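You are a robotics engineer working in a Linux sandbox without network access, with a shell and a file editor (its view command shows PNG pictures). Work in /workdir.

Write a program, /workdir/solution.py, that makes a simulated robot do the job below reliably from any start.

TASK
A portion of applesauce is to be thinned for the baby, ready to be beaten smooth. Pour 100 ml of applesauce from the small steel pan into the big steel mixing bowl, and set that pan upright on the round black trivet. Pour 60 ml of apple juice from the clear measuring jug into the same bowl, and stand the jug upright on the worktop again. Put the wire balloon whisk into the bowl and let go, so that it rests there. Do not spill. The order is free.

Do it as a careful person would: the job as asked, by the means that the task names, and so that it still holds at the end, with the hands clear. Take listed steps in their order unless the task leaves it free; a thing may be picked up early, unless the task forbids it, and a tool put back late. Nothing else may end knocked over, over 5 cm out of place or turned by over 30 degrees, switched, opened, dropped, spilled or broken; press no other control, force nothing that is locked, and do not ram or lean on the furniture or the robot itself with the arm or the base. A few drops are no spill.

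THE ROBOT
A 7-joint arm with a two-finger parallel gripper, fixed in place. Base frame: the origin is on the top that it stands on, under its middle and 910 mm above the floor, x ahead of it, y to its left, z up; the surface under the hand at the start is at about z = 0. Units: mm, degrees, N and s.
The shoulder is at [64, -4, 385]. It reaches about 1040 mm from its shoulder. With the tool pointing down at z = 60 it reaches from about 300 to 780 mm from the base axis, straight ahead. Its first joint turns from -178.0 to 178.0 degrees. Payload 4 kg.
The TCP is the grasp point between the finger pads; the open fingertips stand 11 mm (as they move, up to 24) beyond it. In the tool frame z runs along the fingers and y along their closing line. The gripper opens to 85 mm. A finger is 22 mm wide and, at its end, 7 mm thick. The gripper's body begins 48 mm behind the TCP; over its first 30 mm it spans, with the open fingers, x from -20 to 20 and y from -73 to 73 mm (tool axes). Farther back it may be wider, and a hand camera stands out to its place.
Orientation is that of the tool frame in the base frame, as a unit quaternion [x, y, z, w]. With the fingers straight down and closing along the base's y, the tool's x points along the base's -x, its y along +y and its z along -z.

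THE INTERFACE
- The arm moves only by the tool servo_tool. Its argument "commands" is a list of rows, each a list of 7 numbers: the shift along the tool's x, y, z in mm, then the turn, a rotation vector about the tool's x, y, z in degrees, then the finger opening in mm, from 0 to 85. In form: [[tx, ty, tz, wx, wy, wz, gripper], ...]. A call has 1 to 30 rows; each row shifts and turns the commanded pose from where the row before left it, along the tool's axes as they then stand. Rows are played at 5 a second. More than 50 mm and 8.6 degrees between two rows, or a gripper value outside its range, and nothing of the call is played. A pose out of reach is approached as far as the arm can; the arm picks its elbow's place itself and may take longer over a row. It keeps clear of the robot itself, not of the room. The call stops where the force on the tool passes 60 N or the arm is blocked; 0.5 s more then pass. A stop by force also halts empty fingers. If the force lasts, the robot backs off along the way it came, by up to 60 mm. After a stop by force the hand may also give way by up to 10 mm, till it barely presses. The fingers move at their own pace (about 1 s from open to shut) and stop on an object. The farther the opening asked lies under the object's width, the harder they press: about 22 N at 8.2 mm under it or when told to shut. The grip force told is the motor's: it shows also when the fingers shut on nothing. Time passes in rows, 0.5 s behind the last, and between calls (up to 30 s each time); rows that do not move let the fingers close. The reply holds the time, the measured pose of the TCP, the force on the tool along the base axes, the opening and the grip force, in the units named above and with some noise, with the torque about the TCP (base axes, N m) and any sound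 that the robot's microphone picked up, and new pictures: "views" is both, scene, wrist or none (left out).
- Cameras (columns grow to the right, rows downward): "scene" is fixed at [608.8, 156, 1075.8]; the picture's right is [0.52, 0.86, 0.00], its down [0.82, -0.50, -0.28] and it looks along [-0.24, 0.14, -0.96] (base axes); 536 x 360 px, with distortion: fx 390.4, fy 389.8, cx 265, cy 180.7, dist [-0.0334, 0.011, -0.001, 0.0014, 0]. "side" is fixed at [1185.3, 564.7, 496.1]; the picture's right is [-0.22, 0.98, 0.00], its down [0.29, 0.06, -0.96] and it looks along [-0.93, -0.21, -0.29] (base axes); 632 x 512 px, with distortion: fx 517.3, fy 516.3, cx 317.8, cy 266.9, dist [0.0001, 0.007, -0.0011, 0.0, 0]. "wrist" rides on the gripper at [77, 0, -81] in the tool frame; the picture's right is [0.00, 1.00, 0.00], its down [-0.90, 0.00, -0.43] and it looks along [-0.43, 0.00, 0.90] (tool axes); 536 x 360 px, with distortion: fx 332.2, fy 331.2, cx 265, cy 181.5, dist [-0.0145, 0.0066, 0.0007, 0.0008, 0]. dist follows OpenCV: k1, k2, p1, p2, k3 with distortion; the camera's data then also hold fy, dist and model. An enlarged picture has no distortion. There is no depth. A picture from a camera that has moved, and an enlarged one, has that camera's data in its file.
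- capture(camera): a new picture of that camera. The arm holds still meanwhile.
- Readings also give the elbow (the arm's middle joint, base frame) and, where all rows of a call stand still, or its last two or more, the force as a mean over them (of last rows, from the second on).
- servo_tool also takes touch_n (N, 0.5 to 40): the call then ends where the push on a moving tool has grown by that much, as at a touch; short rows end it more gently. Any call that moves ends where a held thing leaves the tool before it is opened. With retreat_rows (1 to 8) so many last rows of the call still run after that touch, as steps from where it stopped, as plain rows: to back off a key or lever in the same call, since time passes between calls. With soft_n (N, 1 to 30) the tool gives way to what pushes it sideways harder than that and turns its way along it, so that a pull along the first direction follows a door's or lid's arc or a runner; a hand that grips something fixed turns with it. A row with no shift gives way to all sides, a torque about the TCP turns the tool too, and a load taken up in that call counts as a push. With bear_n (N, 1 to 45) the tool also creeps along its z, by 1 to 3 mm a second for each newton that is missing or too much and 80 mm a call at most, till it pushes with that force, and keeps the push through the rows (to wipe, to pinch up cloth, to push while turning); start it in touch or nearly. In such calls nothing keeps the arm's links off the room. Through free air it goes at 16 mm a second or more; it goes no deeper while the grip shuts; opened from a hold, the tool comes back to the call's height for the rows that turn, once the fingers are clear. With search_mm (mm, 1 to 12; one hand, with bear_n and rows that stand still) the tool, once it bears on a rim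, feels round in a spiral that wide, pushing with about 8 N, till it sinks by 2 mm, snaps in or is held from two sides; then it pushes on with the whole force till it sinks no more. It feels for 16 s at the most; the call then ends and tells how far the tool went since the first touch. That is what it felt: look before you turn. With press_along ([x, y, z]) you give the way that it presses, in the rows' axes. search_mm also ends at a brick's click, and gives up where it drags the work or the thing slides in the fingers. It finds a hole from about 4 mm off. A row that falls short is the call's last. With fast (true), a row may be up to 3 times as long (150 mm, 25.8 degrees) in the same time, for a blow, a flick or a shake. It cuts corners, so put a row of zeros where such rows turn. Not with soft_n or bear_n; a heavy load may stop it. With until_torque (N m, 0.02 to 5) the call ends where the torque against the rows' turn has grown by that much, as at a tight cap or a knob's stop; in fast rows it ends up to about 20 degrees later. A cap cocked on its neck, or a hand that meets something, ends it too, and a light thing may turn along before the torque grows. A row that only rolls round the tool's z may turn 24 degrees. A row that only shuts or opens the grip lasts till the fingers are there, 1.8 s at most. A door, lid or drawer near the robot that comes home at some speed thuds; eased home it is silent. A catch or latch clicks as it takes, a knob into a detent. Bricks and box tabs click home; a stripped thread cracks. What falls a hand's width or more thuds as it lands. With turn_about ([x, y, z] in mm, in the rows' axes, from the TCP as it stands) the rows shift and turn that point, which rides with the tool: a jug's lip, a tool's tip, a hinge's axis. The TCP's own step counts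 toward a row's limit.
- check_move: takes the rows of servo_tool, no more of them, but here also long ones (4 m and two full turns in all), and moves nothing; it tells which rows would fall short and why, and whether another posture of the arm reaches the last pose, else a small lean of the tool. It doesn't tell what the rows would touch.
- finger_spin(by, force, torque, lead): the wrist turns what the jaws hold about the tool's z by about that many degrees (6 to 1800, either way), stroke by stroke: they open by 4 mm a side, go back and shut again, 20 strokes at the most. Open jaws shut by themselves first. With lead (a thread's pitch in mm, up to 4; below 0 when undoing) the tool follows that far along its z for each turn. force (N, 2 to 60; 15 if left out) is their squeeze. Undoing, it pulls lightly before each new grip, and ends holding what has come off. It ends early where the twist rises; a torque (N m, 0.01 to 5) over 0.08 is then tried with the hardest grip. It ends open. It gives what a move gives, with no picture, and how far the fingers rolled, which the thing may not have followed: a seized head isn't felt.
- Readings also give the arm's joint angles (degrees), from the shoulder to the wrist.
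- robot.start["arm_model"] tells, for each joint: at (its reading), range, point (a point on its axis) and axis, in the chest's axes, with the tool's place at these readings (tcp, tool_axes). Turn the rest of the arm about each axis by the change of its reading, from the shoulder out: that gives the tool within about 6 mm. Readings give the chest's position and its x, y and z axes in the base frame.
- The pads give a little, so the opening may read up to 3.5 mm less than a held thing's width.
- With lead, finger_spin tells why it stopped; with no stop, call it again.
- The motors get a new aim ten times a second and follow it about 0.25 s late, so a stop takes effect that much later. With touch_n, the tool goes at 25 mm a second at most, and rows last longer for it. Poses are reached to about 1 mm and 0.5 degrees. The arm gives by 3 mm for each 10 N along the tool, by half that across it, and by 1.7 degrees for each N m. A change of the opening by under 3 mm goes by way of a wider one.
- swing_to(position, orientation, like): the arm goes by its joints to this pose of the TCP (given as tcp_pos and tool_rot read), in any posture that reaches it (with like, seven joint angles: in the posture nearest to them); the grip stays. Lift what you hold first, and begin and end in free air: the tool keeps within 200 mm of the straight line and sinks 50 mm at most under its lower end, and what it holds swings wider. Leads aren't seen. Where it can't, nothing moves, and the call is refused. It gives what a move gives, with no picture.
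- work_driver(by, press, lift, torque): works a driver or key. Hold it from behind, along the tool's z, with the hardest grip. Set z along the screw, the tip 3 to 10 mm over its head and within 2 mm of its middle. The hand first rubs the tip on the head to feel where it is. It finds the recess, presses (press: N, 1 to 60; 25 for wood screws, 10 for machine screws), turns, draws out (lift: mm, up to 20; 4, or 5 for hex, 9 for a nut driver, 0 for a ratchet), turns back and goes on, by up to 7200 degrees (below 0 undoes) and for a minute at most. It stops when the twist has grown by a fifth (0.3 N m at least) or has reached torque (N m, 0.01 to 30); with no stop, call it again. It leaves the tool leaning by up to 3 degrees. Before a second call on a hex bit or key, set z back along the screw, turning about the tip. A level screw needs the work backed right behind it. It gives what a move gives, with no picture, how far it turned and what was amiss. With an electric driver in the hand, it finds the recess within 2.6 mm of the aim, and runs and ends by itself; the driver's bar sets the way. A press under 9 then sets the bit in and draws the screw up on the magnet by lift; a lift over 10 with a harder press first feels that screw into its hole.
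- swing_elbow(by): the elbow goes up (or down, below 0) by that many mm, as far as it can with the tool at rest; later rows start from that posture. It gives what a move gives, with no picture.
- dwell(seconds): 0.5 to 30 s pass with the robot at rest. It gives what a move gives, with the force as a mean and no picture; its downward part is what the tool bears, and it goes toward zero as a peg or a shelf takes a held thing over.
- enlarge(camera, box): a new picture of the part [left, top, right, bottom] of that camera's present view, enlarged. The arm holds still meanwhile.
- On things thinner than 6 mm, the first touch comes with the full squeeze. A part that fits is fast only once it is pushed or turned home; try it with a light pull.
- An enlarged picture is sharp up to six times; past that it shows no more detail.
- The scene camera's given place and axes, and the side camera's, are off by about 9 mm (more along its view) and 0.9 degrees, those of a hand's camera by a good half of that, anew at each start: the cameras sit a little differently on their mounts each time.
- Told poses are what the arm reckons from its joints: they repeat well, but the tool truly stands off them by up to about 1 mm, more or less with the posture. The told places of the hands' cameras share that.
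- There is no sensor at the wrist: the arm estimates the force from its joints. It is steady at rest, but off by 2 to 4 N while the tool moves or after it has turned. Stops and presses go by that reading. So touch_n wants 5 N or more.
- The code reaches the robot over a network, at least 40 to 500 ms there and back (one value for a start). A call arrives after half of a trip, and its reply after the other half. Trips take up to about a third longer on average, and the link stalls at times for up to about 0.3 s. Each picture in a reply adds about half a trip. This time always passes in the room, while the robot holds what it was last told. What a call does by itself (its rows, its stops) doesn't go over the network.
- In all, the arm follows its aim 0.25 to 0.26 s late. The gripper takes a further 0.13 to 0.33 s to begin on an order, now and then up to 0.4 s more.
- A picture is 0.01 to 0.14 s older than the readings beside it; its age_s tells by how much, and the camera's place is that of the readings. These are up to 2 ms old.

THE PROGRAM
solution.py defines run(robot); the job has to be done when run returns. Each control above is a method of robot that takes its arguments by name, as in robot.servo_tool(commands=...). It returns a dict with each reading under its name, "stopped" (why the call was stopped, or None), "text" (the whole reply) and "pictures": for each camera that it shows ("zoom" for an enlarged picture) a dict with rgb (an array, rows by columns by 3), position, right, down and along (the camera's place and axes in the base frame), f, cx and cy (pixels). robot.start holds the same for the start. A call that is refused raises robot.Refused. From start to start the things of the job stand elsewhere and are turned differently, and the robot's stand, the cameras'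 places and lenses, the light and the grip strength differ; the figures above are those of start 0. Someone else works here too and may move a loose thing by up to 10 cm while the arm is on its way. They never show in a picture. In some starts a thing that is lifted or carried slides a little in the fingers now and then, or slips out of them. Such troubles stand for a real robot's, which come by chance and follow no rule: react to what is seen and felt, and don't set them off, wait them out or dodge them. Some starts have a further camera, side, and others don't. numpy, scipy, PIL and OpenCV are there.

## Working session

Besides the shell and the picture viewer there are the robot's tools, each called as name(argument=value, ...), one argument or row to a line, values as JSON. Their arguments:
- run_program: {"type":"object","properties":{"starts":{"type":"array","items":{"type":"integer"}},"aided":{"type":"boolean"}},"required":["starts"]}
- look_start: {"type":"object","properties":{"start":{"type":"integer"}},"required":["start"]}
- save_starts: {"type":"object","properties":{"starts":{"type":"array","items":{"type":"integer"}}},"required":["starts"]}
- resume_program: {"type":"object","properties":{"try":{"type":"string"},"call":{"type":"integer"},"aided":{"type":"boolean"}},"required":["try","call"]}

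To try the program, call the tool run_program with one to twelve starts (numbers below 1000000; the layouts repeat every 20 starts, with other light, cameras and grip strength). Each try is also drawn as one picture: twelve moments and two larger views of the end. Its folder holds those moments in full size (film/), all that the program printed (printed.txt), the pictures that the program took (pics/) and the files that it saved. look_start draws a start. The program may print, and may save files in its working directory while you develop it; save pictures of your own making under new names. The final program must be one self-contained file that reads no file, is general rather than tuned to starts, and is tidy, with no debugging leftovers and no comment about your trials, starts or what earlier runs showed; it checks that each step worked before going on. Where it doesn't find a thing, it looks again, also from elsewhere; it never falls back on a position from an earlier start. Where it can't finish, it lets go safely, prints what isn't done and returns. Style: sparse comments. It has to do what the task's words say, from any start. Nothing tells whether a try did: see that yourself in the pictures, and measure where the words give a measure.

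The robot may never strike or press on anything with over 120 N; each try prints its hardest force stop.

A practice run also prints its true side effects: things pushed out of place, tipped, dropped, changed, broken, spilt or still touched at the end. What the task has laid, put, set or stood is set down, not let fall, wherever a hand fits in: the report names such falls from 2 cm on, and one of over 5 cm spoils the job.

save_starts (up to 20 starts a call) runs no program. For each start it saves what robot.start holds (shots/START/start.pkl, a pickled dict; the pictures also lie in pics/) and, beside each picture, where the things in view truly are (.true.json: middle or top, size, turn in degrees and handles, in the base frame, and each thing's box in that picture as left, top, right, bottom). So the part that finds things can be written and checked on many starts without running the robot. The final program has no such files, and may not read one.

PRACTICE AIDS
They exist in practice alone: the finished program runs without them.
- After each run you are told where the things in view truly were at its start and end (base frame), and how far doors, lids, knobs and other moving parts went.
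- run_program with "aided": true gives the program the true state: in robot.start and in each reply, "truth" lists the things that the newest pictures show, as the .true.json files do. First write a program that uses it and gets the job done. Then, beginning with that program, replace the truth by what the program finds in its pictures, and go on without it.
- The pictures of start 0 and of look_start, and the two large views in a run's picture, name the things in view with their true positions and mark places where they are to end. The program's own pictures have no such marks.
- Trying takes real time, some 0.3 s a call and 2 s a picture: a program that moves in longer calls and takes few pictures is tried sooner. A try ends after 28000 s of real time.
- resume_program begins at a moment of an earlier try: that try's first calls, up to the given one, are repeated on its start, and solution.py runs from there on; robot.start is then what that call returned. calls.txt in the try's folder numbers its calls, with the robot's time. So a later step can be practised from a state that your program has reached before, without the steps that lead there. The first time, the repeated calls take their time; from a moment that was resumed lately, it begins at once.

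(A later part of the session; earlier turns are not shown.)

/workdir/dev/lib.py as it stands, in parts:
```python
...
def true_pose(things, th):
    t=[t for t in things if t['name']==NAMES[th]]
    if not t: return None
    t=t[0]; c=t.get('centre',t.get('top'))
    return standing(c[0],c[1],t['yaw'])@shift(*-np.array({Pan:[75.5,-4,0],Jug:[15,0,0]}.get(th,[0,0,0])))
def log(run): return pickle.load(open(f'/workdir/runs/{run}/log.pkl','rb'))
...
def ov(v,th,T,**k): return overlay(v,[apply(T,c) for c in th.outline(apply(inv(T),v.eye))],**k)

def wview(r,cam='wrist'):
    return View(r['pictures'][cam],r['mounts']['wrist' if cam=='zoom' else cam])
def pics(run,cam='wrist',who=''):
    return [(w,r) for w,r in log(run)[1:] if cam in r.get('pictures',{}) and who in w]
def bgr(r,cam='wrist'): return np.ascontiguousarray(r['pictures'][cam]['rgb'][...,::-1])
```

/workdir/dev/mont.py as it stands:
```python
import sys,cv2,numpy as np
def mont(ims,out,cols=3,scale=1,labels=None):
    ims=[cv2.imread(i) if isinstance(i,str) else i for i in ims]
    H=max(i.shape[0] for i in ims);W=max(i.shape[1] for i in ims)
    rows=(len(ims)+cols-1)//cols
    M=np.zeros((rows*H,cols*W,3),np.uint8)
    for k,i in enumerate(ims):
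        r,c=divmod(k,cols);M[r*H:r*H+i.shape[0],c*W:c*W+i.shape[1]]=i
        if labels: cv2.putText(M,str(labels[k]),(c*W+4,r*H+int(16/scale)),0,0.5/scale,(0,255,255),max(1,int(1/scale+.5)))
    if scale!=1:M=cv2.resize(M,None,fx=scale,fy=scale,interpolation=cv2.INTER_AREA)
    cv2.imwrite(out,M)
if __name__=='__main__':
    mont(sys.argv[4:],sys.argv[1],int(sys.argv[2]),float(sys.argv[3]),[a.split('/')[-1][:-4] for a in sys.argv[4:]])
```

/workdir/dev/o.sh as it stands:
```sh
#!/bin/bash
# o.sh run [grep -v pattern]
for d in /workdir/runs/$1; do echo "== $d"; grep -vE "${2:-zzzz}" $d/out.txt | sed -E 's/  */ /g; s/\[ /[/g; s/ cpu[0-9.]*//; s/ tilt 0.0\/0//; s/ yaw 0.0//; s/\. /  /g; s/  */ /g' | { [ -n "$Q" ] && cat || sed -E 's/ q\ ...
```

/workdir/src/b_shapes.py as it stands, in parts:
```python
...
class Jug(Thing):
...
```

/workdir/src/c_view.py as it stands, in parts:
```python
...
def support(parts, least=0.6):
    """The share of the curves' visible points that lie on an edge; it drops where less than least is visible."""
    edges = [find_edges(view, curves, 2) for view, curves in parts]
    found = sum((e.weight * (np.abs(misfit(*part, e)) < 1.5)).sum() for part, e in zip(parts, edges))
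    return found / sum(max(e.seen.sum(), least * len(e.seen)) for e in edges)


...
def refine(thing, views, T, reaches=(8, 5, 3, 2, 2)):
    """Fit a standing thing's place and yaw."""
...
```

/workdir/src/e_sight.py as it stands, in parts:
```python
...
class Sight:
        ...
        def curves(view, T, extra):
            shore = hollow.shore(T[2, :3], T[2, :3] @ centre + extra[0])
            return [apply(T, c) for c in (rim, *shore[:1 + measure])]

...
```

run_program(
  starts=[4,0,7,5],
  aided=true,
)

```text
start 4: the program ran to its end; ended at 281 s after 121 calls; force stops 0; side effects: none; picture: runs/011_start4/film.png
truly, at the start (base frame, mm): milk pan middle [476.0, 50.0, 49.0], turned -94.0 degrees; steel mixing bowl middle [310.0, 390.0, 63.0], turned -90.0 degrees; trivet top [130.0, 610.0, 18.0], turned -90.0 degrees; measuring jug middle [409.0, 678.0, 73.0], turned -91.0 degrees; main worktop top [110.0, 114.0, 0.0], turned -90.0 degrees; whisk middle [510.0, 420.0, 27.0], turned -90.0 degrees; blender plug middle [220.0, 53.0, 69.0], turned 180.0 degrees
truly, at the end (base frame, mm): milk pan middle [116.0, 540.0, 67.0], turned -99.0 degrees; steel mixing bowl middle [310.0, 390.0, 63.0], turned -90.0 degrees; trivet top [130.0, 610.0, 18.0], turned -90.0 degrees; measuring jug middle [375.0, 607.0, 73.0], turned -47.0 degrees; main worktop top [110.0, 114.0, 0.0], turned -90.0 degrees; whisk middle [328.0, 441.0, 98.0], turned -106.0 degrees; blender rotor middle [157.0, 346.0, 32.0], turned to 0.0 degrees (shut 0.0, open 360.0); blender plug middle [220.0, 53.0, 69.0], turned 180.0 degrees; trivet middle [130.0, 610.0, 9.0], turned -90.0 degrees; hand blender middle [-9.0, 279.0, 30.0], turned 112.0 degrees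; potato masher middle [-76.0, 500.0, 29.0], turned -90.0 degrees
truly, parts that move: front right burner knob turns from 0 (shut) to 245 (open) degrees: 230 at the start, 230 to 230 on the way, 230 at the end; blender button slides from 0 (shut) to 3 (open) mm: -0 at the start, -0 to -0 on the way, -0 at the end; blender rotor turns from 0 (shut) to 360 (open) degrees: 0 at the start, 0 to 0 on the way, 0 at the end; dial turns from 0 (shut) to 355 (open) degrees: 0 at the start, 0 to 0 on the way, 0 at the end; back right burner knob turns from 0 (shut) to 245 (open) degrees: 0 at the start, 0 to 0 on the way, 0 at the end
applesauce in the bowl: 166 ml
apple juice in the bowl: 26 ml
apple juice in the bowl: 43 ml
apple juice in the bowl: 59 ml
end 121 281.3

start 0: the program ran to its end; ended at 435 s after 184 calls; force stops 0; side effects: none; picture: runs/011_start0/film.png
truly, at the start (base frame, mm): milk pan middle [447.0, 140.0, 49.0], turned -167.0 degrees; steel mixing bowl middle [310.0, 390.0, 63.0], turned -90.0 degrees; trivet top [130.0, 610.0, 18.0], turned -90.0 degrees; measuring jug middle [368.0, 718.0, 73.0], turned 52.0 degrees; main worktop top [110.0, 114.0, 0.0], turned -90.0 degrees; whisk middle [510.0, 420.0, 27.0], turned -90.0 degrees; blender plug middle [220.0, 53.0, 69.0], turned 180.0 degrees
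truly, at the end (base frame, mm): milk pan middle [114.0, 538.0, 67.0], turned -99.0 degrees; steel mixing bowl middle [310.0, 390.0, 63.0], turned -90.0 degrees; trivet top [130.0, 610.0, 18.0], turned -90.0 degrees; measuring jug middle [339.0, 604.0, 73.0], turned -48.0 degrees; main worktop top [110.0, 114.0, 0.0], turned -90.0 degrees; whisk middle [326.0, 441.0, 98.0], turned -107.0 degrees; blender rotor middle [157.0, 346.0, 32.0], turned to 0.0 degrees (shut 0.0, open 360.0); blender plug middle [220.0, 53.0, 69.0], turned 180.0 degrees; hand blender middle [-9.0, 279.0, 30.0], turned 112.0 degrees; trivet middle [130.0, 610.0, 9.0], turned -90.0 degrees; potato masher middle [-76.0, 500.0, 29.0], turned -90.0 degrees
truly, parts that move: front right burner knob turns from 0 (shut) to 245 (open) degrees: 230 at the start, 230 to 230 on the way, 230 at the end; back right burner knob turns from 0 (shut) to 245 (open) degrees: 0 at the start, 0 to 0 on the way, 0 at the end; blender button slides from 0 (shut) to 3 (open) mm: -0 at the start, -0 to -0 on the way, -0 at the end; blender rotor turns from 0 (shut) to 360 (open) degrees: 0 at the start, 0 to 0 on the way, 0 at the end; dial turns from 0 (shut) to 355 (open) degrees: 0 at the start, 0 to 0 on the way, 0 at the end
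applesauce in the bowl: 173 ml
apple_juice: the fingers missed the jug
apple juice in the bowl: 34 ml
apple juice in the bowl: 50 ml
apple juice in the bowl: 62 ml
whisk: the whisk slipped out of the fingers
end 184 435.4

start 7: the program ran to its end; ended at 484 s after 151 calls; force stops 0; side effects: measuring jug tipped; spilled 147 ml or g; something was spilt; picture: runs/011_start7/film.png
truly, at the start (base frame, mm): milk pan middle [416.0, 40.0, 49.0], turned 172.0 degrees; steel mixing bowl middle [310.0, 390.0, 63.0], turned -90.0 degrees; trivet top [130.0, 610.0, 18.0], turned -90.0 degrees; measuring jug middle [355.0, 733.0, 73.0], turned 3.0 degrees; whisk middle [510.0, 420.0, 27.0], turned -90.0 degrees
truly, at the end (base frame, mm): milk pan middle [114.0, 540.0, 67.0], turned -100.0 degrees; steel mixing bowl middle [310.0, 392.0, 63.0], turned -90.0 degrees; trivet top [130.0, 610.0, 18.0], turned -90.0 degrees; measuring jug middle [254.0, 627.0, 62.0], turned -170.0 degrees; whisk middle [325.0, 442.0, 98.0], turned -107.0 degrees; blender rotor middle [157.0, 346.0, 32.0], turned to 0.0 degrees (shut 0.0, open 360.0); blender plug middle [220.0, 53.0, 69.0], turned 180.0 degrees; trivet middle [130.0, 610.0, 9.0], turned -90.0 degrees; hand blender middle [-9.0, 279.0, 30.0], turned 112.0 degrees; potato masher middle [-76.0, 500.0, 29.0], turned -90.0 degrees
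truly, parts that move: front right burner knob turns from 0 (shut) to 245 (open) degrees: 230 at the start, 230 to 230 on the way, 230 at the end; blender button slides from 0 (shut) to 3 (open) mm: -0 at the start, -0 to -0 on the way, -0 at the end; blender rotor turns from 0 (shut) to 360 (open) degrees: 0 at the start, 0 to 0 on the way, 0 at the end; dial turns from 0 (shut) to 355 (open) degrees: 0 at the start, 0 to 0 on the way, 0 at the end; back right burner knob turns from 0 (shut) to 245 (open) degrees: 0 at the start, 0 to 0 on the way, 0 at the end
applesauce in the bowl: 172 ml
apple_juice: the jug slipped out of the fingers
apple_juice: it found no way there; nothing moved
apple_juice: the jug was not found
Not done: apple_juice
end 147 484.2

start 5: the program ran to its end; ended at 164 s after 66 calls; force stops 0; side effects: none; picture: runs/011_start5/film.png
truly, at the start (base frame, mm): milk pan middle [457.0, 87.0, 49.0], turned -35.0 degrees; steel mixing bowl middle [310.0, 390.0, 63.0], turned -90.0 degrees; trivet top [130.0, 610.0, 18.0], turned -90.0 degrees; measuring jug middle [487.0, 684.0, 73.0], turned 61.0 degrees; whisk middle [510.0, 420.0, 27.0], turned -90.0 degrees
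truly, at the end (base frame, mm): milk pan middle [115.0, 536.0, 67.0], turned -100.0 degrees; steel mixing bowl middle [310.0, 390.0, 63.0], turned -90.0 degrees; trivet top [130.0, 610.0, 18.0], turned -90.0 degrees; measuring jug middle [320.0, 611.0, 73.0], turned -132.0 degrees; whisk middle [510.0, 420.0, 27.0], turned -90.0 degrees; trivet middle [130.0, 610.0, 9.0], turned -90.0 degrees; front right burner knob middle [234.0, 815.0, 16.0], turned to 230.0 degrees (shut 0.0, open 245.0); back right burner knob middle [234.0, 915.0, 16.0], turned to 0.0 degrees (shut 0.0, open 245.0); potato masher middle [-76.0, 500.0, 29.0], turned -90.0 degrees
truly, parts that move: front right burner knob turns from 0 (shut) to 245 (open) degrees: 230 at the start, 230 to 230 on the way, 230 at the end; blender button slides from 0 (shut) to 3 (open) mm: -0 at the start, -0 to -0 on the way, -0 at the end; back right burner knob turns from 0 (shut) to 245 (open) degrees: 0 at the start, 0 to 0 on the way, 0 at the end
applesauce in the bowl: 176 ml
apple_juice: a move fell short
Traceback (most recent call last):
<run_path>.Trouble: a move fell short

During handling of the above exception, another exception occurred:

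Traceback (most recent call last):
<run_path>.Trouble: a move fell short
end 66 163.5
```

```bash
cd /workdir; dev/o.sh 011_start4; dev/o.sh 011_start0 'find mix|find triv|calibrate'
```

```text
== /workdir/runs/011_start4
 #2 t21 find trivet err [-3.9 -0.5 0 ]
 #8 t36 find mixing bowl err [0.8 0.1 0 ]
 #10 t42 find pan err [-0.1 -0 0 ] yaw 0.1
 #11 t42 calibrate_scene [-2.5 -18.9 -21.3]
 #14 t51 recheck pan err [-0.3 0.6 0 ] yaw -0.1
 #16 t54 recheck pan err [-0.2 0.8 0 ] yaw -0.3
 !! #17 t57 milk pan moved [476 50 49.] -94.0 -> [476 54 49.] -94.0 tilt 2
 #18 t59 take pan pitch 48 err [-1.2 -4.2 0 ] yaw 0.7 tilt 0.0/2 gap 24.8 F 27.5
 #20 t62 fit_held [] err [-1 0.7 -1.4] yaw 0.2 tilt 1.4/2 gap 24.8
 #22 t68 bring_to_bowl -30
 #24 t69 watch mixing bowl 0.0 err [0.8 0.1 0 ]
 #27 t74 fit_held [] err [-0.3 -0.8 -1.1] yaw -0.2 tilt 31.0/29 gap 24.8
 #34 t89 heap 11791.375
applesauce in the bowl: 166 ml
 #38 t96 watch trivet 0.0 err [0.3 0.5 0 ]
 #40 t99 fit_held [] err [-1.7 -0.1 -0.1] yaw -0.7 tilt 2.2/2 gap 24.8
 #45 t111 let_go
 #49 t123 find mixing bowl err [0.8 -0 0 ]
 #51 t127 find jug err [-0.6 0.5 -0 ] yaw -0.9
 #54 t138 recheck jug err [-0.8 0.7 -0 ] yaw -0.3
 #56 t141 recheck jug err [-0.8 0.9 -0 ] yaw -0.5
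 #58 t146 take jug pitch 72 err [-0.8 0.9 -0 ] yaw -0.5 gap 21.1 F 28.1
 #60 t148 fit_held [-0.5] err [-0.3 0.9 -1.1] yaw -0.1 tilt 1.0/0 gap 21.1
 #62 t154 bring_to_bowl -30
 #64 t155 watch mixing bowl 0.0 err [0.8 -0 0 ]
 #67 t160 fit_held [-0.8] err [-0.4 -0 -0.6] yaw -0.3 tilt 41.9/41 gap 21.1
 #70 t164 fit_held [-1.6] err [0.2 -1.5 2 ] yaw -0.6 tilt 57.4/55 gap 21.1
 #76 t177 fit_held [1.4] err [0.2 -0.7 0.8] yaw -1.3 tilt 56.2/54 gap 21.1
apple juice in the bowl: 26 ml
 #82 t190 fit_held [0.5] err [0.1 -0.7 1.5] yaw -1.1 tilt 55.9/54 gap 21.1
apple juice in the bowl: 43 ml
 #88 t203 fit_held [0.1] err [0.6 -0.8 1.7] yaw -0.9 tilt 56.1/54 gap 21.1
apple juice in the bowl: 59 ml
 #90 t208 fit_held [-0.2] err [-0.5 -0.2 0.2] yaw -0.6 tilt 2.1/2 gap 21.1
 #92 t213 fit_held [0.] err [-1 0.2 -0.1] yaw -0.3 tilt 0.1/0 gap 21.1
 #97 t222 let_go
 #100 t228 find jug err [0.1 0.9 0 ] yaw 1.4
 #102 t234 find mixing bowl err [0.8 0.1 0 ]
 #104 t239 find whisk err [-1.8 -6.5 -0 ] yaw -2.0
 #107 t256 recheck whisk err [-1.8 -6.5 -0 ] yaw -2.0
 #109 t259 recheck whisk err [-1.8 -6.5 -0 ] yaw -2.0
 #111 t264 take whisk pitch 78 err [-1.8 -6.5 -0 ] yaw 1.0 gap 20.0 F 27.8
 #116 t271 watch mixing bowl 0.0 err [0.8 0.1 0 ]
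 !! #119 t278 whisk moved [327 443 102.] -106.0 -> [328 441 98.] -106.0 tilt 39
 #121 t281 let_go
end 121 281.3
== /workdir/runs/011_start0
 #10 t38 find pan err [0.5 0.8 -0 ] yaw 0.3
 #14 t53 recheck pan err [-0.5 0.6 -0 ] yaw 0.6
 #16 t56 recheck pan err [-0.3 0.6 -0 ] yaw 0.6
 #18 t60 take pan pitch 90 err [-0.3 0.6 -0 ] yaw -0.4 gap 24.4 F 21.7
 #22 t71 let_go
 #25 t79 find pan err [-0.9 -1 0 ] yaw 0.7
 #28 t89 recheck pan err [-0.3 -0.2 0 ] yaw -0.2
 #30 t92 recheck pan err [-0 -0.2 0 ] yaw -0.0
 !! #31 t95 milk pan moved [497 81 49.] -107.0 -> [498 85 49.] -107.0 tilt 2
 #32 t97 take pan pitch 48 err [-2 -4.2 -0 ] yaw -0.0 tilt 0.0/2 gap 24.8 F 21.4
 #34 t99 fit_held [] err [-0.6 0.2 0.8] yaw 0.5 tilt 2.8/2 gap 24.8
 #36 t106 bring_to_bowl -30
 #38 t107 watch mixing bowl 0.0 err [0.4 0.5 0 ]
 #41 t112 fit_held [] err [-1.1 1.2 -1.8] yaw 1.7 tilt 30.8/30 gap 24.8
 #48 t127 heap 12145.25
applesauce in the bowl: 173 ml
 #52 t134 watch trivet 0.0 err [-0.2 0.7 0 ]
 #54 t137 fit_held [] err [-0.8 0.2 0.8] yaw -0.6 tilt 5.0/5 gap 24.8
 #59 t150 let_go
 #65 t167 find jug err [-0.1 0 0 ] yaw 0.1
 #68 t180 recheck jug err [0.2 0.3 0 ] yaw 0.8
 #70 t183 recheck jug err [0.1 0.2 0 ] yaw 0.9
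 !! #72 t188 measuring jug moved [368 718 73.] 52.0 -> [370 720 73.] 49.0 tilt 0
 #72 t188 take jug pitch 70 err [-1.9 -1.8 0 ] yaw 3.9 gap 6.0 F 20.4
 #76 t198 ake_jug><genexpr>>turn_jug>set_down>move: stopped in row 6: the force on the tool changed by as much as was asked; the commanded pose now lies on the row's line, as far along as th
 #77 t200 ake_jug><genexpr>>turn_jug>set_down>move: stopped in row 4: the force on the tool changed by as much as was asked; the commanded pose now lies on the row's line, as far along as th
 #80 t205 let_go
 #83 t211 find jug err [-18.6 12.2 0 ] yaw -95.4
 #86 t219 recheck jug err [-17.7 13.3 0 ] yaw -95.4
 #88 t221 recheck jug err [-16.8 14.4 0 ] yaw -94.1
 !! #90 t227 measuring jug moved [332 612 73.] -80.0 -> [332 615 73.] -83.0 tilt 0
apple_juice: the fingers missed the jug
 #98 t242 find jug err [-0.7 -0.2 0 ] yaw 0.5
 #101 t256 recheck jug err [-0.1 0.7 0 ] yaw 0.5
 #103 t259 recheck jug err [0.1 0.8 0 ] yaw 0.6
 #105 t264 take jug pitch 72 err [0.1 0.8 -0 ] yaw 0.6 gap 21.1 F 21.7
 #107 t266 fit_held [-0.] err [0.3 -0.1 -0.8] yaw -0.6 tilt 0.6/1 gap 21.1
 #109 t272 bring_to_bowl -30
 #111 t273 watch mixing bowl 0.0 err [-0.4 -0.1 0 ]
 #114 t279 fit_held [-0.7] err [0.1 -0 0.6] yaw 0.4 tilt 47.2/46 gap 21.1
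 #117 t283 fit_held [-1.2] err [0.9 -0.4 0.5] yaw 0.7 tilt 56.3/55 gap 21.1
 #123 t295 fit_held [0.2] err [0.7 -0.3 0.4] yaw 0.1 tilt 56.0/54 gap 21.1
apple juice in the bowl: 34 ml
 #129 t308 fit_held [-0.1] err [0.7 -0.5 0.6] yaw -0.0 tilt 56.2/55 gap 21.1
apple juice in the bowl: 50 ml
 #135 t321 fit_held [-0.4] err [0.4 0.1 0.6] yaw 0.1 tilt 56.0/55 gap 21.1
apple juice in the bowl: 62 ml
 #137 t326 fit_held [-0.3] err [0.2 0.4 -0.7] yaw -0.3 tilt 1.0/1 gap 21.1
 #139 t333 fit_held [1.] err [-0.4 0.9 -1 ] yaw -0.0 tilt 5.5/5 gap 21.6
 #144 t342 let_go
 #147 t348 find jug err [0 0.9 0 ] yaw 2.1
 #151 t359 find whisk err [0.2 -6.7 0 ]
 #154 t376 recheck whisk err [0.2 -6.7 0 ]
 #156 t378 recheck whisk err [-0.8 -6.7 0 ]
 #158 t384 take whisk pitch 78 err [-1.8 -6.7 0 ] gap 20.0 F 22.1
 #160 t386 whisk>lift>move: stopped in row 2: the held thing left the tool; the commanded pose is now the measured one [] F[-0.7, 0.3, 1.1]
whisk: the whisk slipped out of the fingers
 #167 t400 find whisk err [-2.8 -6.7 -0 ] yaw -1.0
 #170 t410 recheck whisk err [-1.8 -6.7 -0 ] yaw -1.0
 #172 t413 recheck whisk err [-1.8 -6.7 -0 ] yaw -1.0
 #174 t418 take whisk pitch 78 err [-0.8 -6.7 -0 ] yaw 1.0 gap 20.0 F 21.6
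 #179 t425 watch mixing bowl 0.0 err [-0.7 -0.5 0 ]
 !! #182 t432 whisk moved [324 443 102.] -106.0 -> [326 441 98.] -107.0 tilt 39
 #184 t435 let_go
end 184 435.4
```

```bash
cd /workdir && dev/o.sh 011_start7 'find mix|find triv|calibrate' | head -50;  Q=1 dev/o.sh 011_start5 'find mix|find triv|calibrate|File|^    [a-z~^]' | tail -n +5
```

```text
== /workdir/runs/011_start7
 #16 t61 find pan err [0.9 0.1 0 ] yaw -0.2
 #20 t71 recheck pan err [-1.1 0.9 0 ] yaw 0.5
 #22 t74 recheck pan err [-1.5 0.6 0 ] yaw -0.6
 #24 t79 take pan pitch 90 err [-1.5 0.6 0 ] yaw -0.6 gap 24.8 F 35.4
 #30 t104 let_go
 #33 t115 find pan err [-1.7 0.2 -0 ] yaw 0.8
 #36 t136 recheck pan err [-1.7 0.3 -0 ] yaw 0.6
 #38 t140 recheck pan err [-1.3 0.4 -0 ] yaw 0.4
 !! #39 t143 milk pan moved [515 -47 49.] -68.0 -> [513 -42 49.] -68.0 tilt 2
 #40 t145 take pan pitch 48 err [0.7 -4.6 -0 ] yaw 0.4 tilt 0.0/2 gap 24.8 F 35.7
 #42 t148 fit_held [] err [-1.1 0.1 -1 ] yaw 0.6 tilt 3.1/2 gap 24.8
 #44 t156 bring_to_bowl -30
 #46 t157 watch mixing bowl 0.0 err [-0.3 0.3 0 ]
 #49 t163 fit_held [] err [0.7 -1.6 -0.1] yaw -0.9 tilt 30.4/30 gap 24.8
 #56 t180 heap 12136.625
applesauce in the bowl: 172 ml
 #60 t186 watch trivet 0.0 err [-0.6 0.4 0 ]
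 #62 t191 fit_held [] err [-1.6 -0.9 0 ] yaw -0.0 tilt 0.4/2 gap 24.8
 #67 t204 let_go
 #73 t222 find jug err [-0.2 -0.1 0 ] yaw 1.2
 #76 t233 recheck jug err [-1.4 0.4 0 ] yaw 0.5
 #78 t236 recheck jug err [-1.3 0.3 0 ] yaw 0.2
 #80 t241 take jug pitch 70 err [-1.3 0.3 0 ] yaw 0.2 tilt 0.0/1 gap 5.1 F 33.7
 #87 t259 let_go
 #90 t268 find jug err [-0.6 0.6 -0 ] yaw 0.3
 #93 t280 recheck jug err [-0.4 2.2 -0 ] yaw 0.3
 #95 t283 recheck jug err [-0.4 2.6 -0 ] yaw 0.5
 #97 t288 take jug pitch 72 err [-0.4 1.6 -0 ] yaw 0.5 gap 21.1 F 35.6
 #99 t291 fit_held [0.1] err [-1.4 0.6 -1.1] yaw 1.1 tilt 0.7/0 gap 21.1
apple_juice: the jug slipped out of the fingers
 !! #101 t296 measuring jug moved [275 619 84.] -143.0 -> [254 627 62.] -170.0 tilt 86
 #101 t296 apple_juice>find>look_at>aim>swing: the held thing left the tool; the commanded pose is now the measured one [] F[-0.1, -1.0, -0.3]
apple_juice: it found no way there; nothing moved
apple_juice: the jug was not found
Not done: apple_juice
 #130 t440 find whisk err [-4.1 -8.1 -0 ] yaw -2.0
 #133 t456 recheck whisk err [-3.1 -8.1 -0 ] yaw -2.0
 #135 t460 recheck whisk err [-3.1 -8.1 -0 ] yaw -2.0
 #137 t465 take whisk pitch 78 err [-1.1 -8.1 -0 ] yaw 1.0 gap 20.1 F 36.1
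 #142 t473 watch mixing bowl 0.0 err [-0.9 0.3 0 ]
 !! #145 t480 whisk moved [324 447 104.] -106.0 -> [325 442 98.] -107.0 tilt 38
 #147 t484 let_go
end 147 484.2
 #18 t57 take pan pitch 48 err [-0 -0.9 -0 ] yaw 0.2 tilt 0.0/1 gap 24.9 F 28.5 q[-9 69 -8 71 -13 76 156]
 #20 t59 fit_held [] err [-1.4 0.1 -2 ] yaw 0.1 tilt 2.5/2 gap 24.9 q[-9 67 -8 71 -13 79 155]
 #22 t66 bring_to_bowl -20 q[27 62 -13 50 -21 93 128]
 #24 t66 watch mixing bowl 0.0 err [0.4 0 0 ] q[27 62 -13 50 -21 93 128]
 #27 t71 fit_held [] err [0.4 -0.7 -0.2] yaw -1.4 tilt 30.7/30 gap 24.9 q[10 58 -26 78 -29 62 162]
 #34 t86 heap 12312.25 q[31 73 -35 34 -6 96 112]
applesauce in the bowl: 176 ml
 #38 t93 watch trivet 0.0 err [0.2 0.8 0 ] q[46 42 -57 132 -53 -44 59]
 #40 t96 fit_held [] err [-1 0.5 -2 ] yaw 0.2 tilt 3.8/2 gap 24.9 q[51 64 -49 133 -34 -61 50]
 #45 t106 let_go q[45 42 -72 106 -136 -67 127]
 #51 t123 find jug err [0.1 -0.1 0 ] yaw 0.1 q[26 34 -20 87 -32 45 145]
 #54 t138 recheck jug err [-0.2 -0.2 0 ] yaw 0.3 q[68 66 6 33 5 64 -32]
 #56 t141 recheck jug err [-0.5 -1.4 0 ] yaw 0.6 q[67 69 6 32 5 62 -32]
 #58 t146 take jug pitch 70 err [-2.5 -2.4 0 ] yaw -2.4 gap 6.4 F 28.4 q[66 76 6 24 5 62 -31]
 #65 t162 nexpr>>turn_jug>set_down>let_go>withdraw: None ['out of reach, approached as far as the arm can: row 4 (row 4: joint 4 at its end (1 is at the shoulder); short'] F[0.5, 0.1, -2.5]
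apple_juice: a move fell short
 #66 t164 recover>withdraw: None ['out of reach, approached as far as the arm can: row 2 (row 2: joint 4 at its end (1 is at the shoulder); short'] F[-1.2, 1.1, -2.3]
Traceback (most recent call last):
<run_path>.Trouble: a move fell short

During handling of the above exception, another exception occurred:

Traceback (most recent call last):
<run_path>.Trouble: a move fell short
end 66 163.5
```

View /workdir/runs/011_start4/film.png

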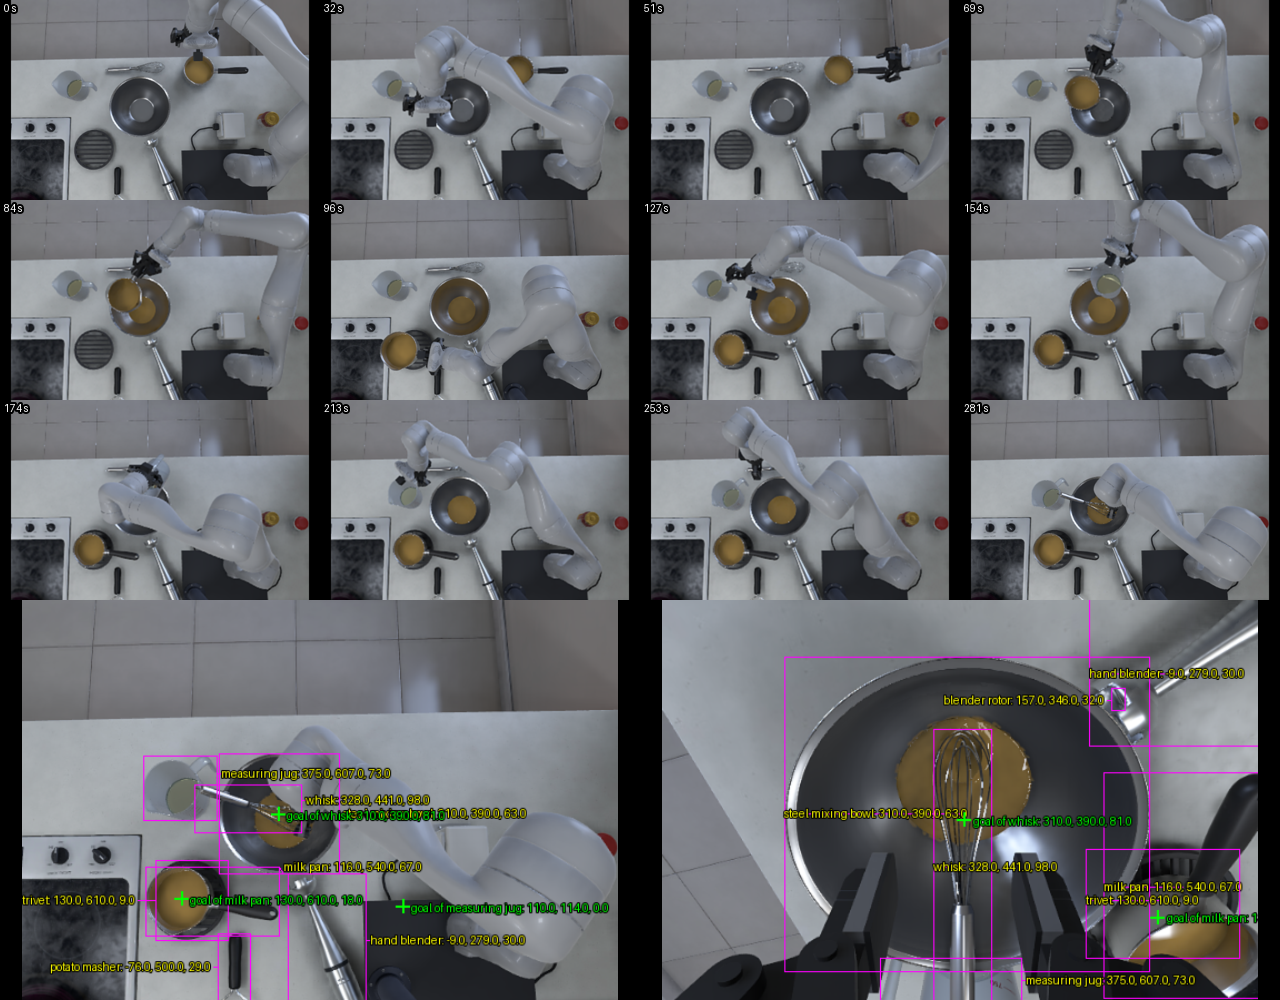

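```bash
cd /workdir/dev; cat > tr.py <<'E'
from lib import *
run,name,a,b=sys.argv[1],sys.argv[2],int(sys.argv[3]),int(sys.argv[4])
for w,r in log(run)[a:b+1]:
    t=[t for t in r.get('truth',[]) if name in t['name']]
    print(r['n'],r.get('time'),w[-22:],len(r['args'].get('commands',[])),r.get('tcp_pos'),'F',r.get('ft_force'),'g',r.get('finger_gap'),r.get('grip_force'),(r.get('stopped') or '')[:50],*[(x.get('centre'),x.get('yaw'),x.get('tilt')) for x in t[-1:]],*[l for l in r['text'].split('\n') if 'heard' in l])
E
python3 tr.py 011_start7 jug 80 87;  python3 tr.py 011_start7 jug 97 102; python3 tr.py 011_start0 whisk 158 162;  python3 tr.py 011_start0 jug 72 80;  python3 tr.py 011_start5 jug 58 65; python3 - <<'E'
from lib import *
ims=[];lab=[]
for run,ns in (('011_start0',(83,86,88)),):
    for w,r in pics(run):
        if r['n'] in ns:
            v=wview(r); G=true_pose(r['truth'],Jug); P=log(run)[r['n']+1][1]['places']['jug']
            print(r['n'],[[round(float(support([(v,[c])],0.01)),2) for c in Jug.curves(v,T)]+[support([(v,Jug.curves(v,T))])] for T in (refine(Jug,[v],G,(3,2))[0],P)])
            ims.append(ov(v,Jug,P,col=(0,0,255)));lab.append(f"{run} {r['n']}")
for run in ('011_start4','011_start0','011_start7'):
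    w,r=pics(run,'zoom','heap')[0]; ims.append(cv2.resize(bgr(r,'zoom'),None,fx=360/bgr(r,'zoom').shape[0],fy=360/bgr(r,'zoom').shape[0])); lab.append(run)
w,r=pics('011_start4','wrist','heap')[0]; ims.append(bgr(r)); lab.append('heap')
w,r=pics('011_start4','zoom','held_jug')[0]; print(bgr(r,'zoom').shape); ims.append(cv2.resize(bgr(r,'zoom'),(536,360))); lab.append('j')
w,r=pics('011_start4','zoom','held_jug')[-1]; ims.append(cv2.resize(bgr(r,'zoom'),(536,360))); lab.append('j')
mont(ims,'/tmp/m.png',3,1,lab)
E
```

```text
80 241.3 >turn_jug>take>fingers 3 [299.0, 694.3, 134.5] F [1.2, -1.3, 2.7] g 5.1 33.7  ([355.0, 733.0, 73.0], 3.0, 1)
81 243.1 genexpr>>turn_jug>move 4 [297.6, 693.4, 147.2] F [-0.4, -0.6, -3.2] g 4.8 33.4  ([351.0, 730.0, 82.0], 2.0, 3)
82 248.9 genexpr>>turn_jug>move 25 [308.2, 680.1, 148.8] F [-0.2, 0.1, -4.9] g 4.8 33.6  ([318.0, 615.0, 85.0], -114.0, 2)
83 250.1 turn_jug>set_down>move 2 [308.4, 679.2, 149.0] F [0.2, -0.2, -5.0] g 4.8 33.8  ([317.0, 614.0, 85.0], -114.0, 3)
84 252.0 turn_jug>set_down>move 6 [307.3, 680.8, 136.6] F [-0.6, 2.8, 5.2] g 4.8 33.2  ([317.0, 615.0, 74.0], -114.0, 2)
85 254.8 et_down>let_go>fingers 3 [307.2, 680.4, 136.3] F [0.3, 0.7, 1.2] g 36.0 0.1  ([316.0, 616.0, 73.0], -114.0, 0)
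86 257.2 t_down>let_go>withdraw 8 [285.2, 673.8, 198.1] F [0.7, -0.1, 0.2] g 36.0 0.1  ([316.0, 616.0, 73.0], -114.0, 0)
87 259.0 n>let_go>withdraw>move 5 [171.2, 588.5, 271.3] F [-0.7, -0.1, 0.3] g 36.0 0.0  ([316.0, 616.0, 73.0], -114.0, 0)
97 288.4 >take_jug>take>fingers 3 [291.8, 563.6, 124.7] F [-1.0, -0.8, 0.5] g 21.1 35.6  ([316.0, 617.0, 73.0], -114.0, 0)
98 290.2 le_juice>take_jug>move 5 [291.5, 563.0, 154.7] F [-0.9, 0.5, -5.0] g 21.1 35.5  ([315.0, 616.0, 103.0], -114.0, 0)
99 291.2 eck_hold>held_jug>look 1 [291.9, 563.1, 154.3] F [-0.7, 0.7, -4.7] g 21.1 35.7  ([316.0, 616.0, 102.0], -114.0, 0)
100 295.2 apple_juice>move 8 [293.0, 566.2, 297.9] F [-0.3, -1.2, -0.7] g 0.0 24.7  ([275.0, 619.0, 84.0], -143.0, 76)
101 296.3 find>look_at>aim>swing 0 [293.2, 566.2, 297.0] F [-0.1, -1.0, -0.3] g 0.0 28.9 the held thing left the tool; the commanded pose i ([254.0, 627.0, 62.0], -170.0, 86)
102 None >find>guesses>overview 0 None F None g None None  ([254.0, 627.0, 62.0], -170.0, 86)
158 383.5 whisk>take>fingers 3 [509.4, 460.4, 27.9] F [-3.3, 1.2, -1.1] g 20.0 22.1  ([511.0, 420.0, 27.0], -90.0, 0)
159 385.1 whisk>lift>move 5 [509.6, 461.0, 59.0] F [-2.7, -0.7, -2.3] g 7.1 0.9  ([510.0, 422.0, 27.0], -91.0, 0)
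160 386.0 whisk>lift>move 8 [509.8, 460.7, 63.6] F [-0.7, 0.3, 1.1] g 0.0 17.5 stopped in row 2: the held thing left the tool; th ([510.0, 422.0, 27.0], -91.0, 0)
161 388.6 recover>withdraw 9 [509.1, 475.0, 198.5] F [-1.9, 0.3, -0.5] g 0.0 17.4  ([510.0, 422.0, 27.0], -91.0, 0)
162 390.0 recover>withdraw>move 4 [443.4, 461.6, 269.3] F [0.4, 0.7, -2.0] g 0.0 17.7  ([510.0, 422.0, 27.0], -91.0, 0)
72 187.8 >turn_jug>take>fingers 3 [413.8, 694.4, 133.9] F [-2.7, 0.0, -0.7] g 6.0 20.4  ([370.0, 720.0, 73.0], 49.0, 0)
73 189.3 genexpr>>turn_jug>move 4 [414.0, 693.6, 148.0] F [-3.0, 0.4, -5.7] g 5.6 20.4  ([372.0, 717.0, 84.0], 51.0, 3)
74 195.4 genexpr>>turn_jug>move 27 [285.9, 594.8, 147.7] F [0.2, 0.1, -6.1] g 5.2 20.0  ([332.0, 613.0, 81.0], -76.0, 3)
75 196.4 turn_jug>set_down>move 2 [287.4, 593.7, 149.0] F [-0.6, 1.0, -5.8] g 5.2 19.9  ([334.0, 612.0, 82.0], -76.0, 3)
76 198.1 turn_jug>set_down>move 6 [286.8, 594.6, 141.6] F [-1.4, 0.2, 0.0] g 5.2 20.4 stopped in row 6: the force on the tool changed by ([333.0, 614.0, 75.0], -77.0, 3)
77 199.6 turn_jug>set_down>move 4 [286.8, 594.1, 141.3] F [0.3, -1.1, -1.6] g 5.2 20.7 stopped in row 4: the force on the tool changed by ([333.0, 613.0, 75.0], -76.0, 3)
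78 201.4 et_down>let_go>fingers 3 [287.1, 593.5, 140.6] F [1.4, -1.3, 0.7] g 36.0 0.0  ([332.0, 612.0, 73.0], -80.0, 0)
79 203.6 t_down>let_go>withdraw 8 [270.4, 611.5, 206.7] F [-0.1, -1.0, -1.4] g 36.0 0.0  ([332.0, 612.0, 73.0], -80.0, 0)
80 205.0 n>let_go>withdraw>move 4 [174.8, 588.9, 269.9] F [1.3, -2.5, -1.8] g 36.0 0.1  ([332.0, 612.0, 73.0], -80.0, 0)
58 146.1 >turn_jug>take>fingers 3 [446.0, 714.8, 134.0] F [0.7, -0.4, -1.5] g 6.4 28.4  ([489.0, 685.0, 73.0], 64.0, 0)
59 147.7 genexpr>>turn_jug>move 4 [446.3, 715.5, 147.6] F [0.3, 2.0, -4.7] g 5.5 27.7  ([486.0, 688.0, 83.0], 62.0, 3)
60 154.4 genexpr>>turn_jug>move 30 [348.2, 575.8, 148.1] F [-0.9, 0.0, -3.9] g 5.5 28.0  ([333.0, 623.0, 85.0], -154.0, 3)
61 156.2 genexpr>>turn_jug>move 5 [349.9, 572.4, 148.1] F [-0.3, -1.8, -3.2] g 5.5 27.2  ([318.0, 611.0, 85.0], -133.0, 2)
62 157.2 turn_jug>set_down>move 2 [350.1, 573.5, 147.3] F [-0.3, -2.5, -2.1] g 5.5 27.8  ([318.0, 612.0, 85.0], -132.0, 2)
63 158.8 turn_jug>set_down>move 5 [351.7, 573.7, 136.0] F [-0.6, -0.6, 2.1] g 5.9 28.2  ([319.0, 613.0, 74.0], -132.0, 1)
64 161.1 et_down>let_go>fingers 3 [351.8, 573.4, 135.5] F [-0.1, 1.9, -2.5] g 36.1 0.1  ([320.0, 611.0, 73.0], -132.0, 0)
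65 162.5 t_down>let_go>withdraw 8 [361.9, 576.7, 166.1] F [0.5, 0.1, -2.5] g 36.1 0.1  ([320.0, 611.0, 73.0], -132.0, 0)
83 [[0.81, 0.36, 0.42, 0.24, 0.99, 1.0, np.float64(0.6392355630564135)], [0.61, 0.41, 0.56, 0.63, 0.99, 1.0, np.float64(0.6423068379246911)]]
86 [[0.98, 0.73, 0.76, 0.31, np.float64(0.7472007539537218)], [0.8, 0.73, 0.03, 0.02, np.float64(0.4632960728236607)]]
88 [[1.0, 0.76, 0.64, 0.22, np.float64(0.7322559356689453)], [0.76, 0.85, 0.03, 0.05, np.float64(0.48165961587504974)]]
(357, 536, 3)
```

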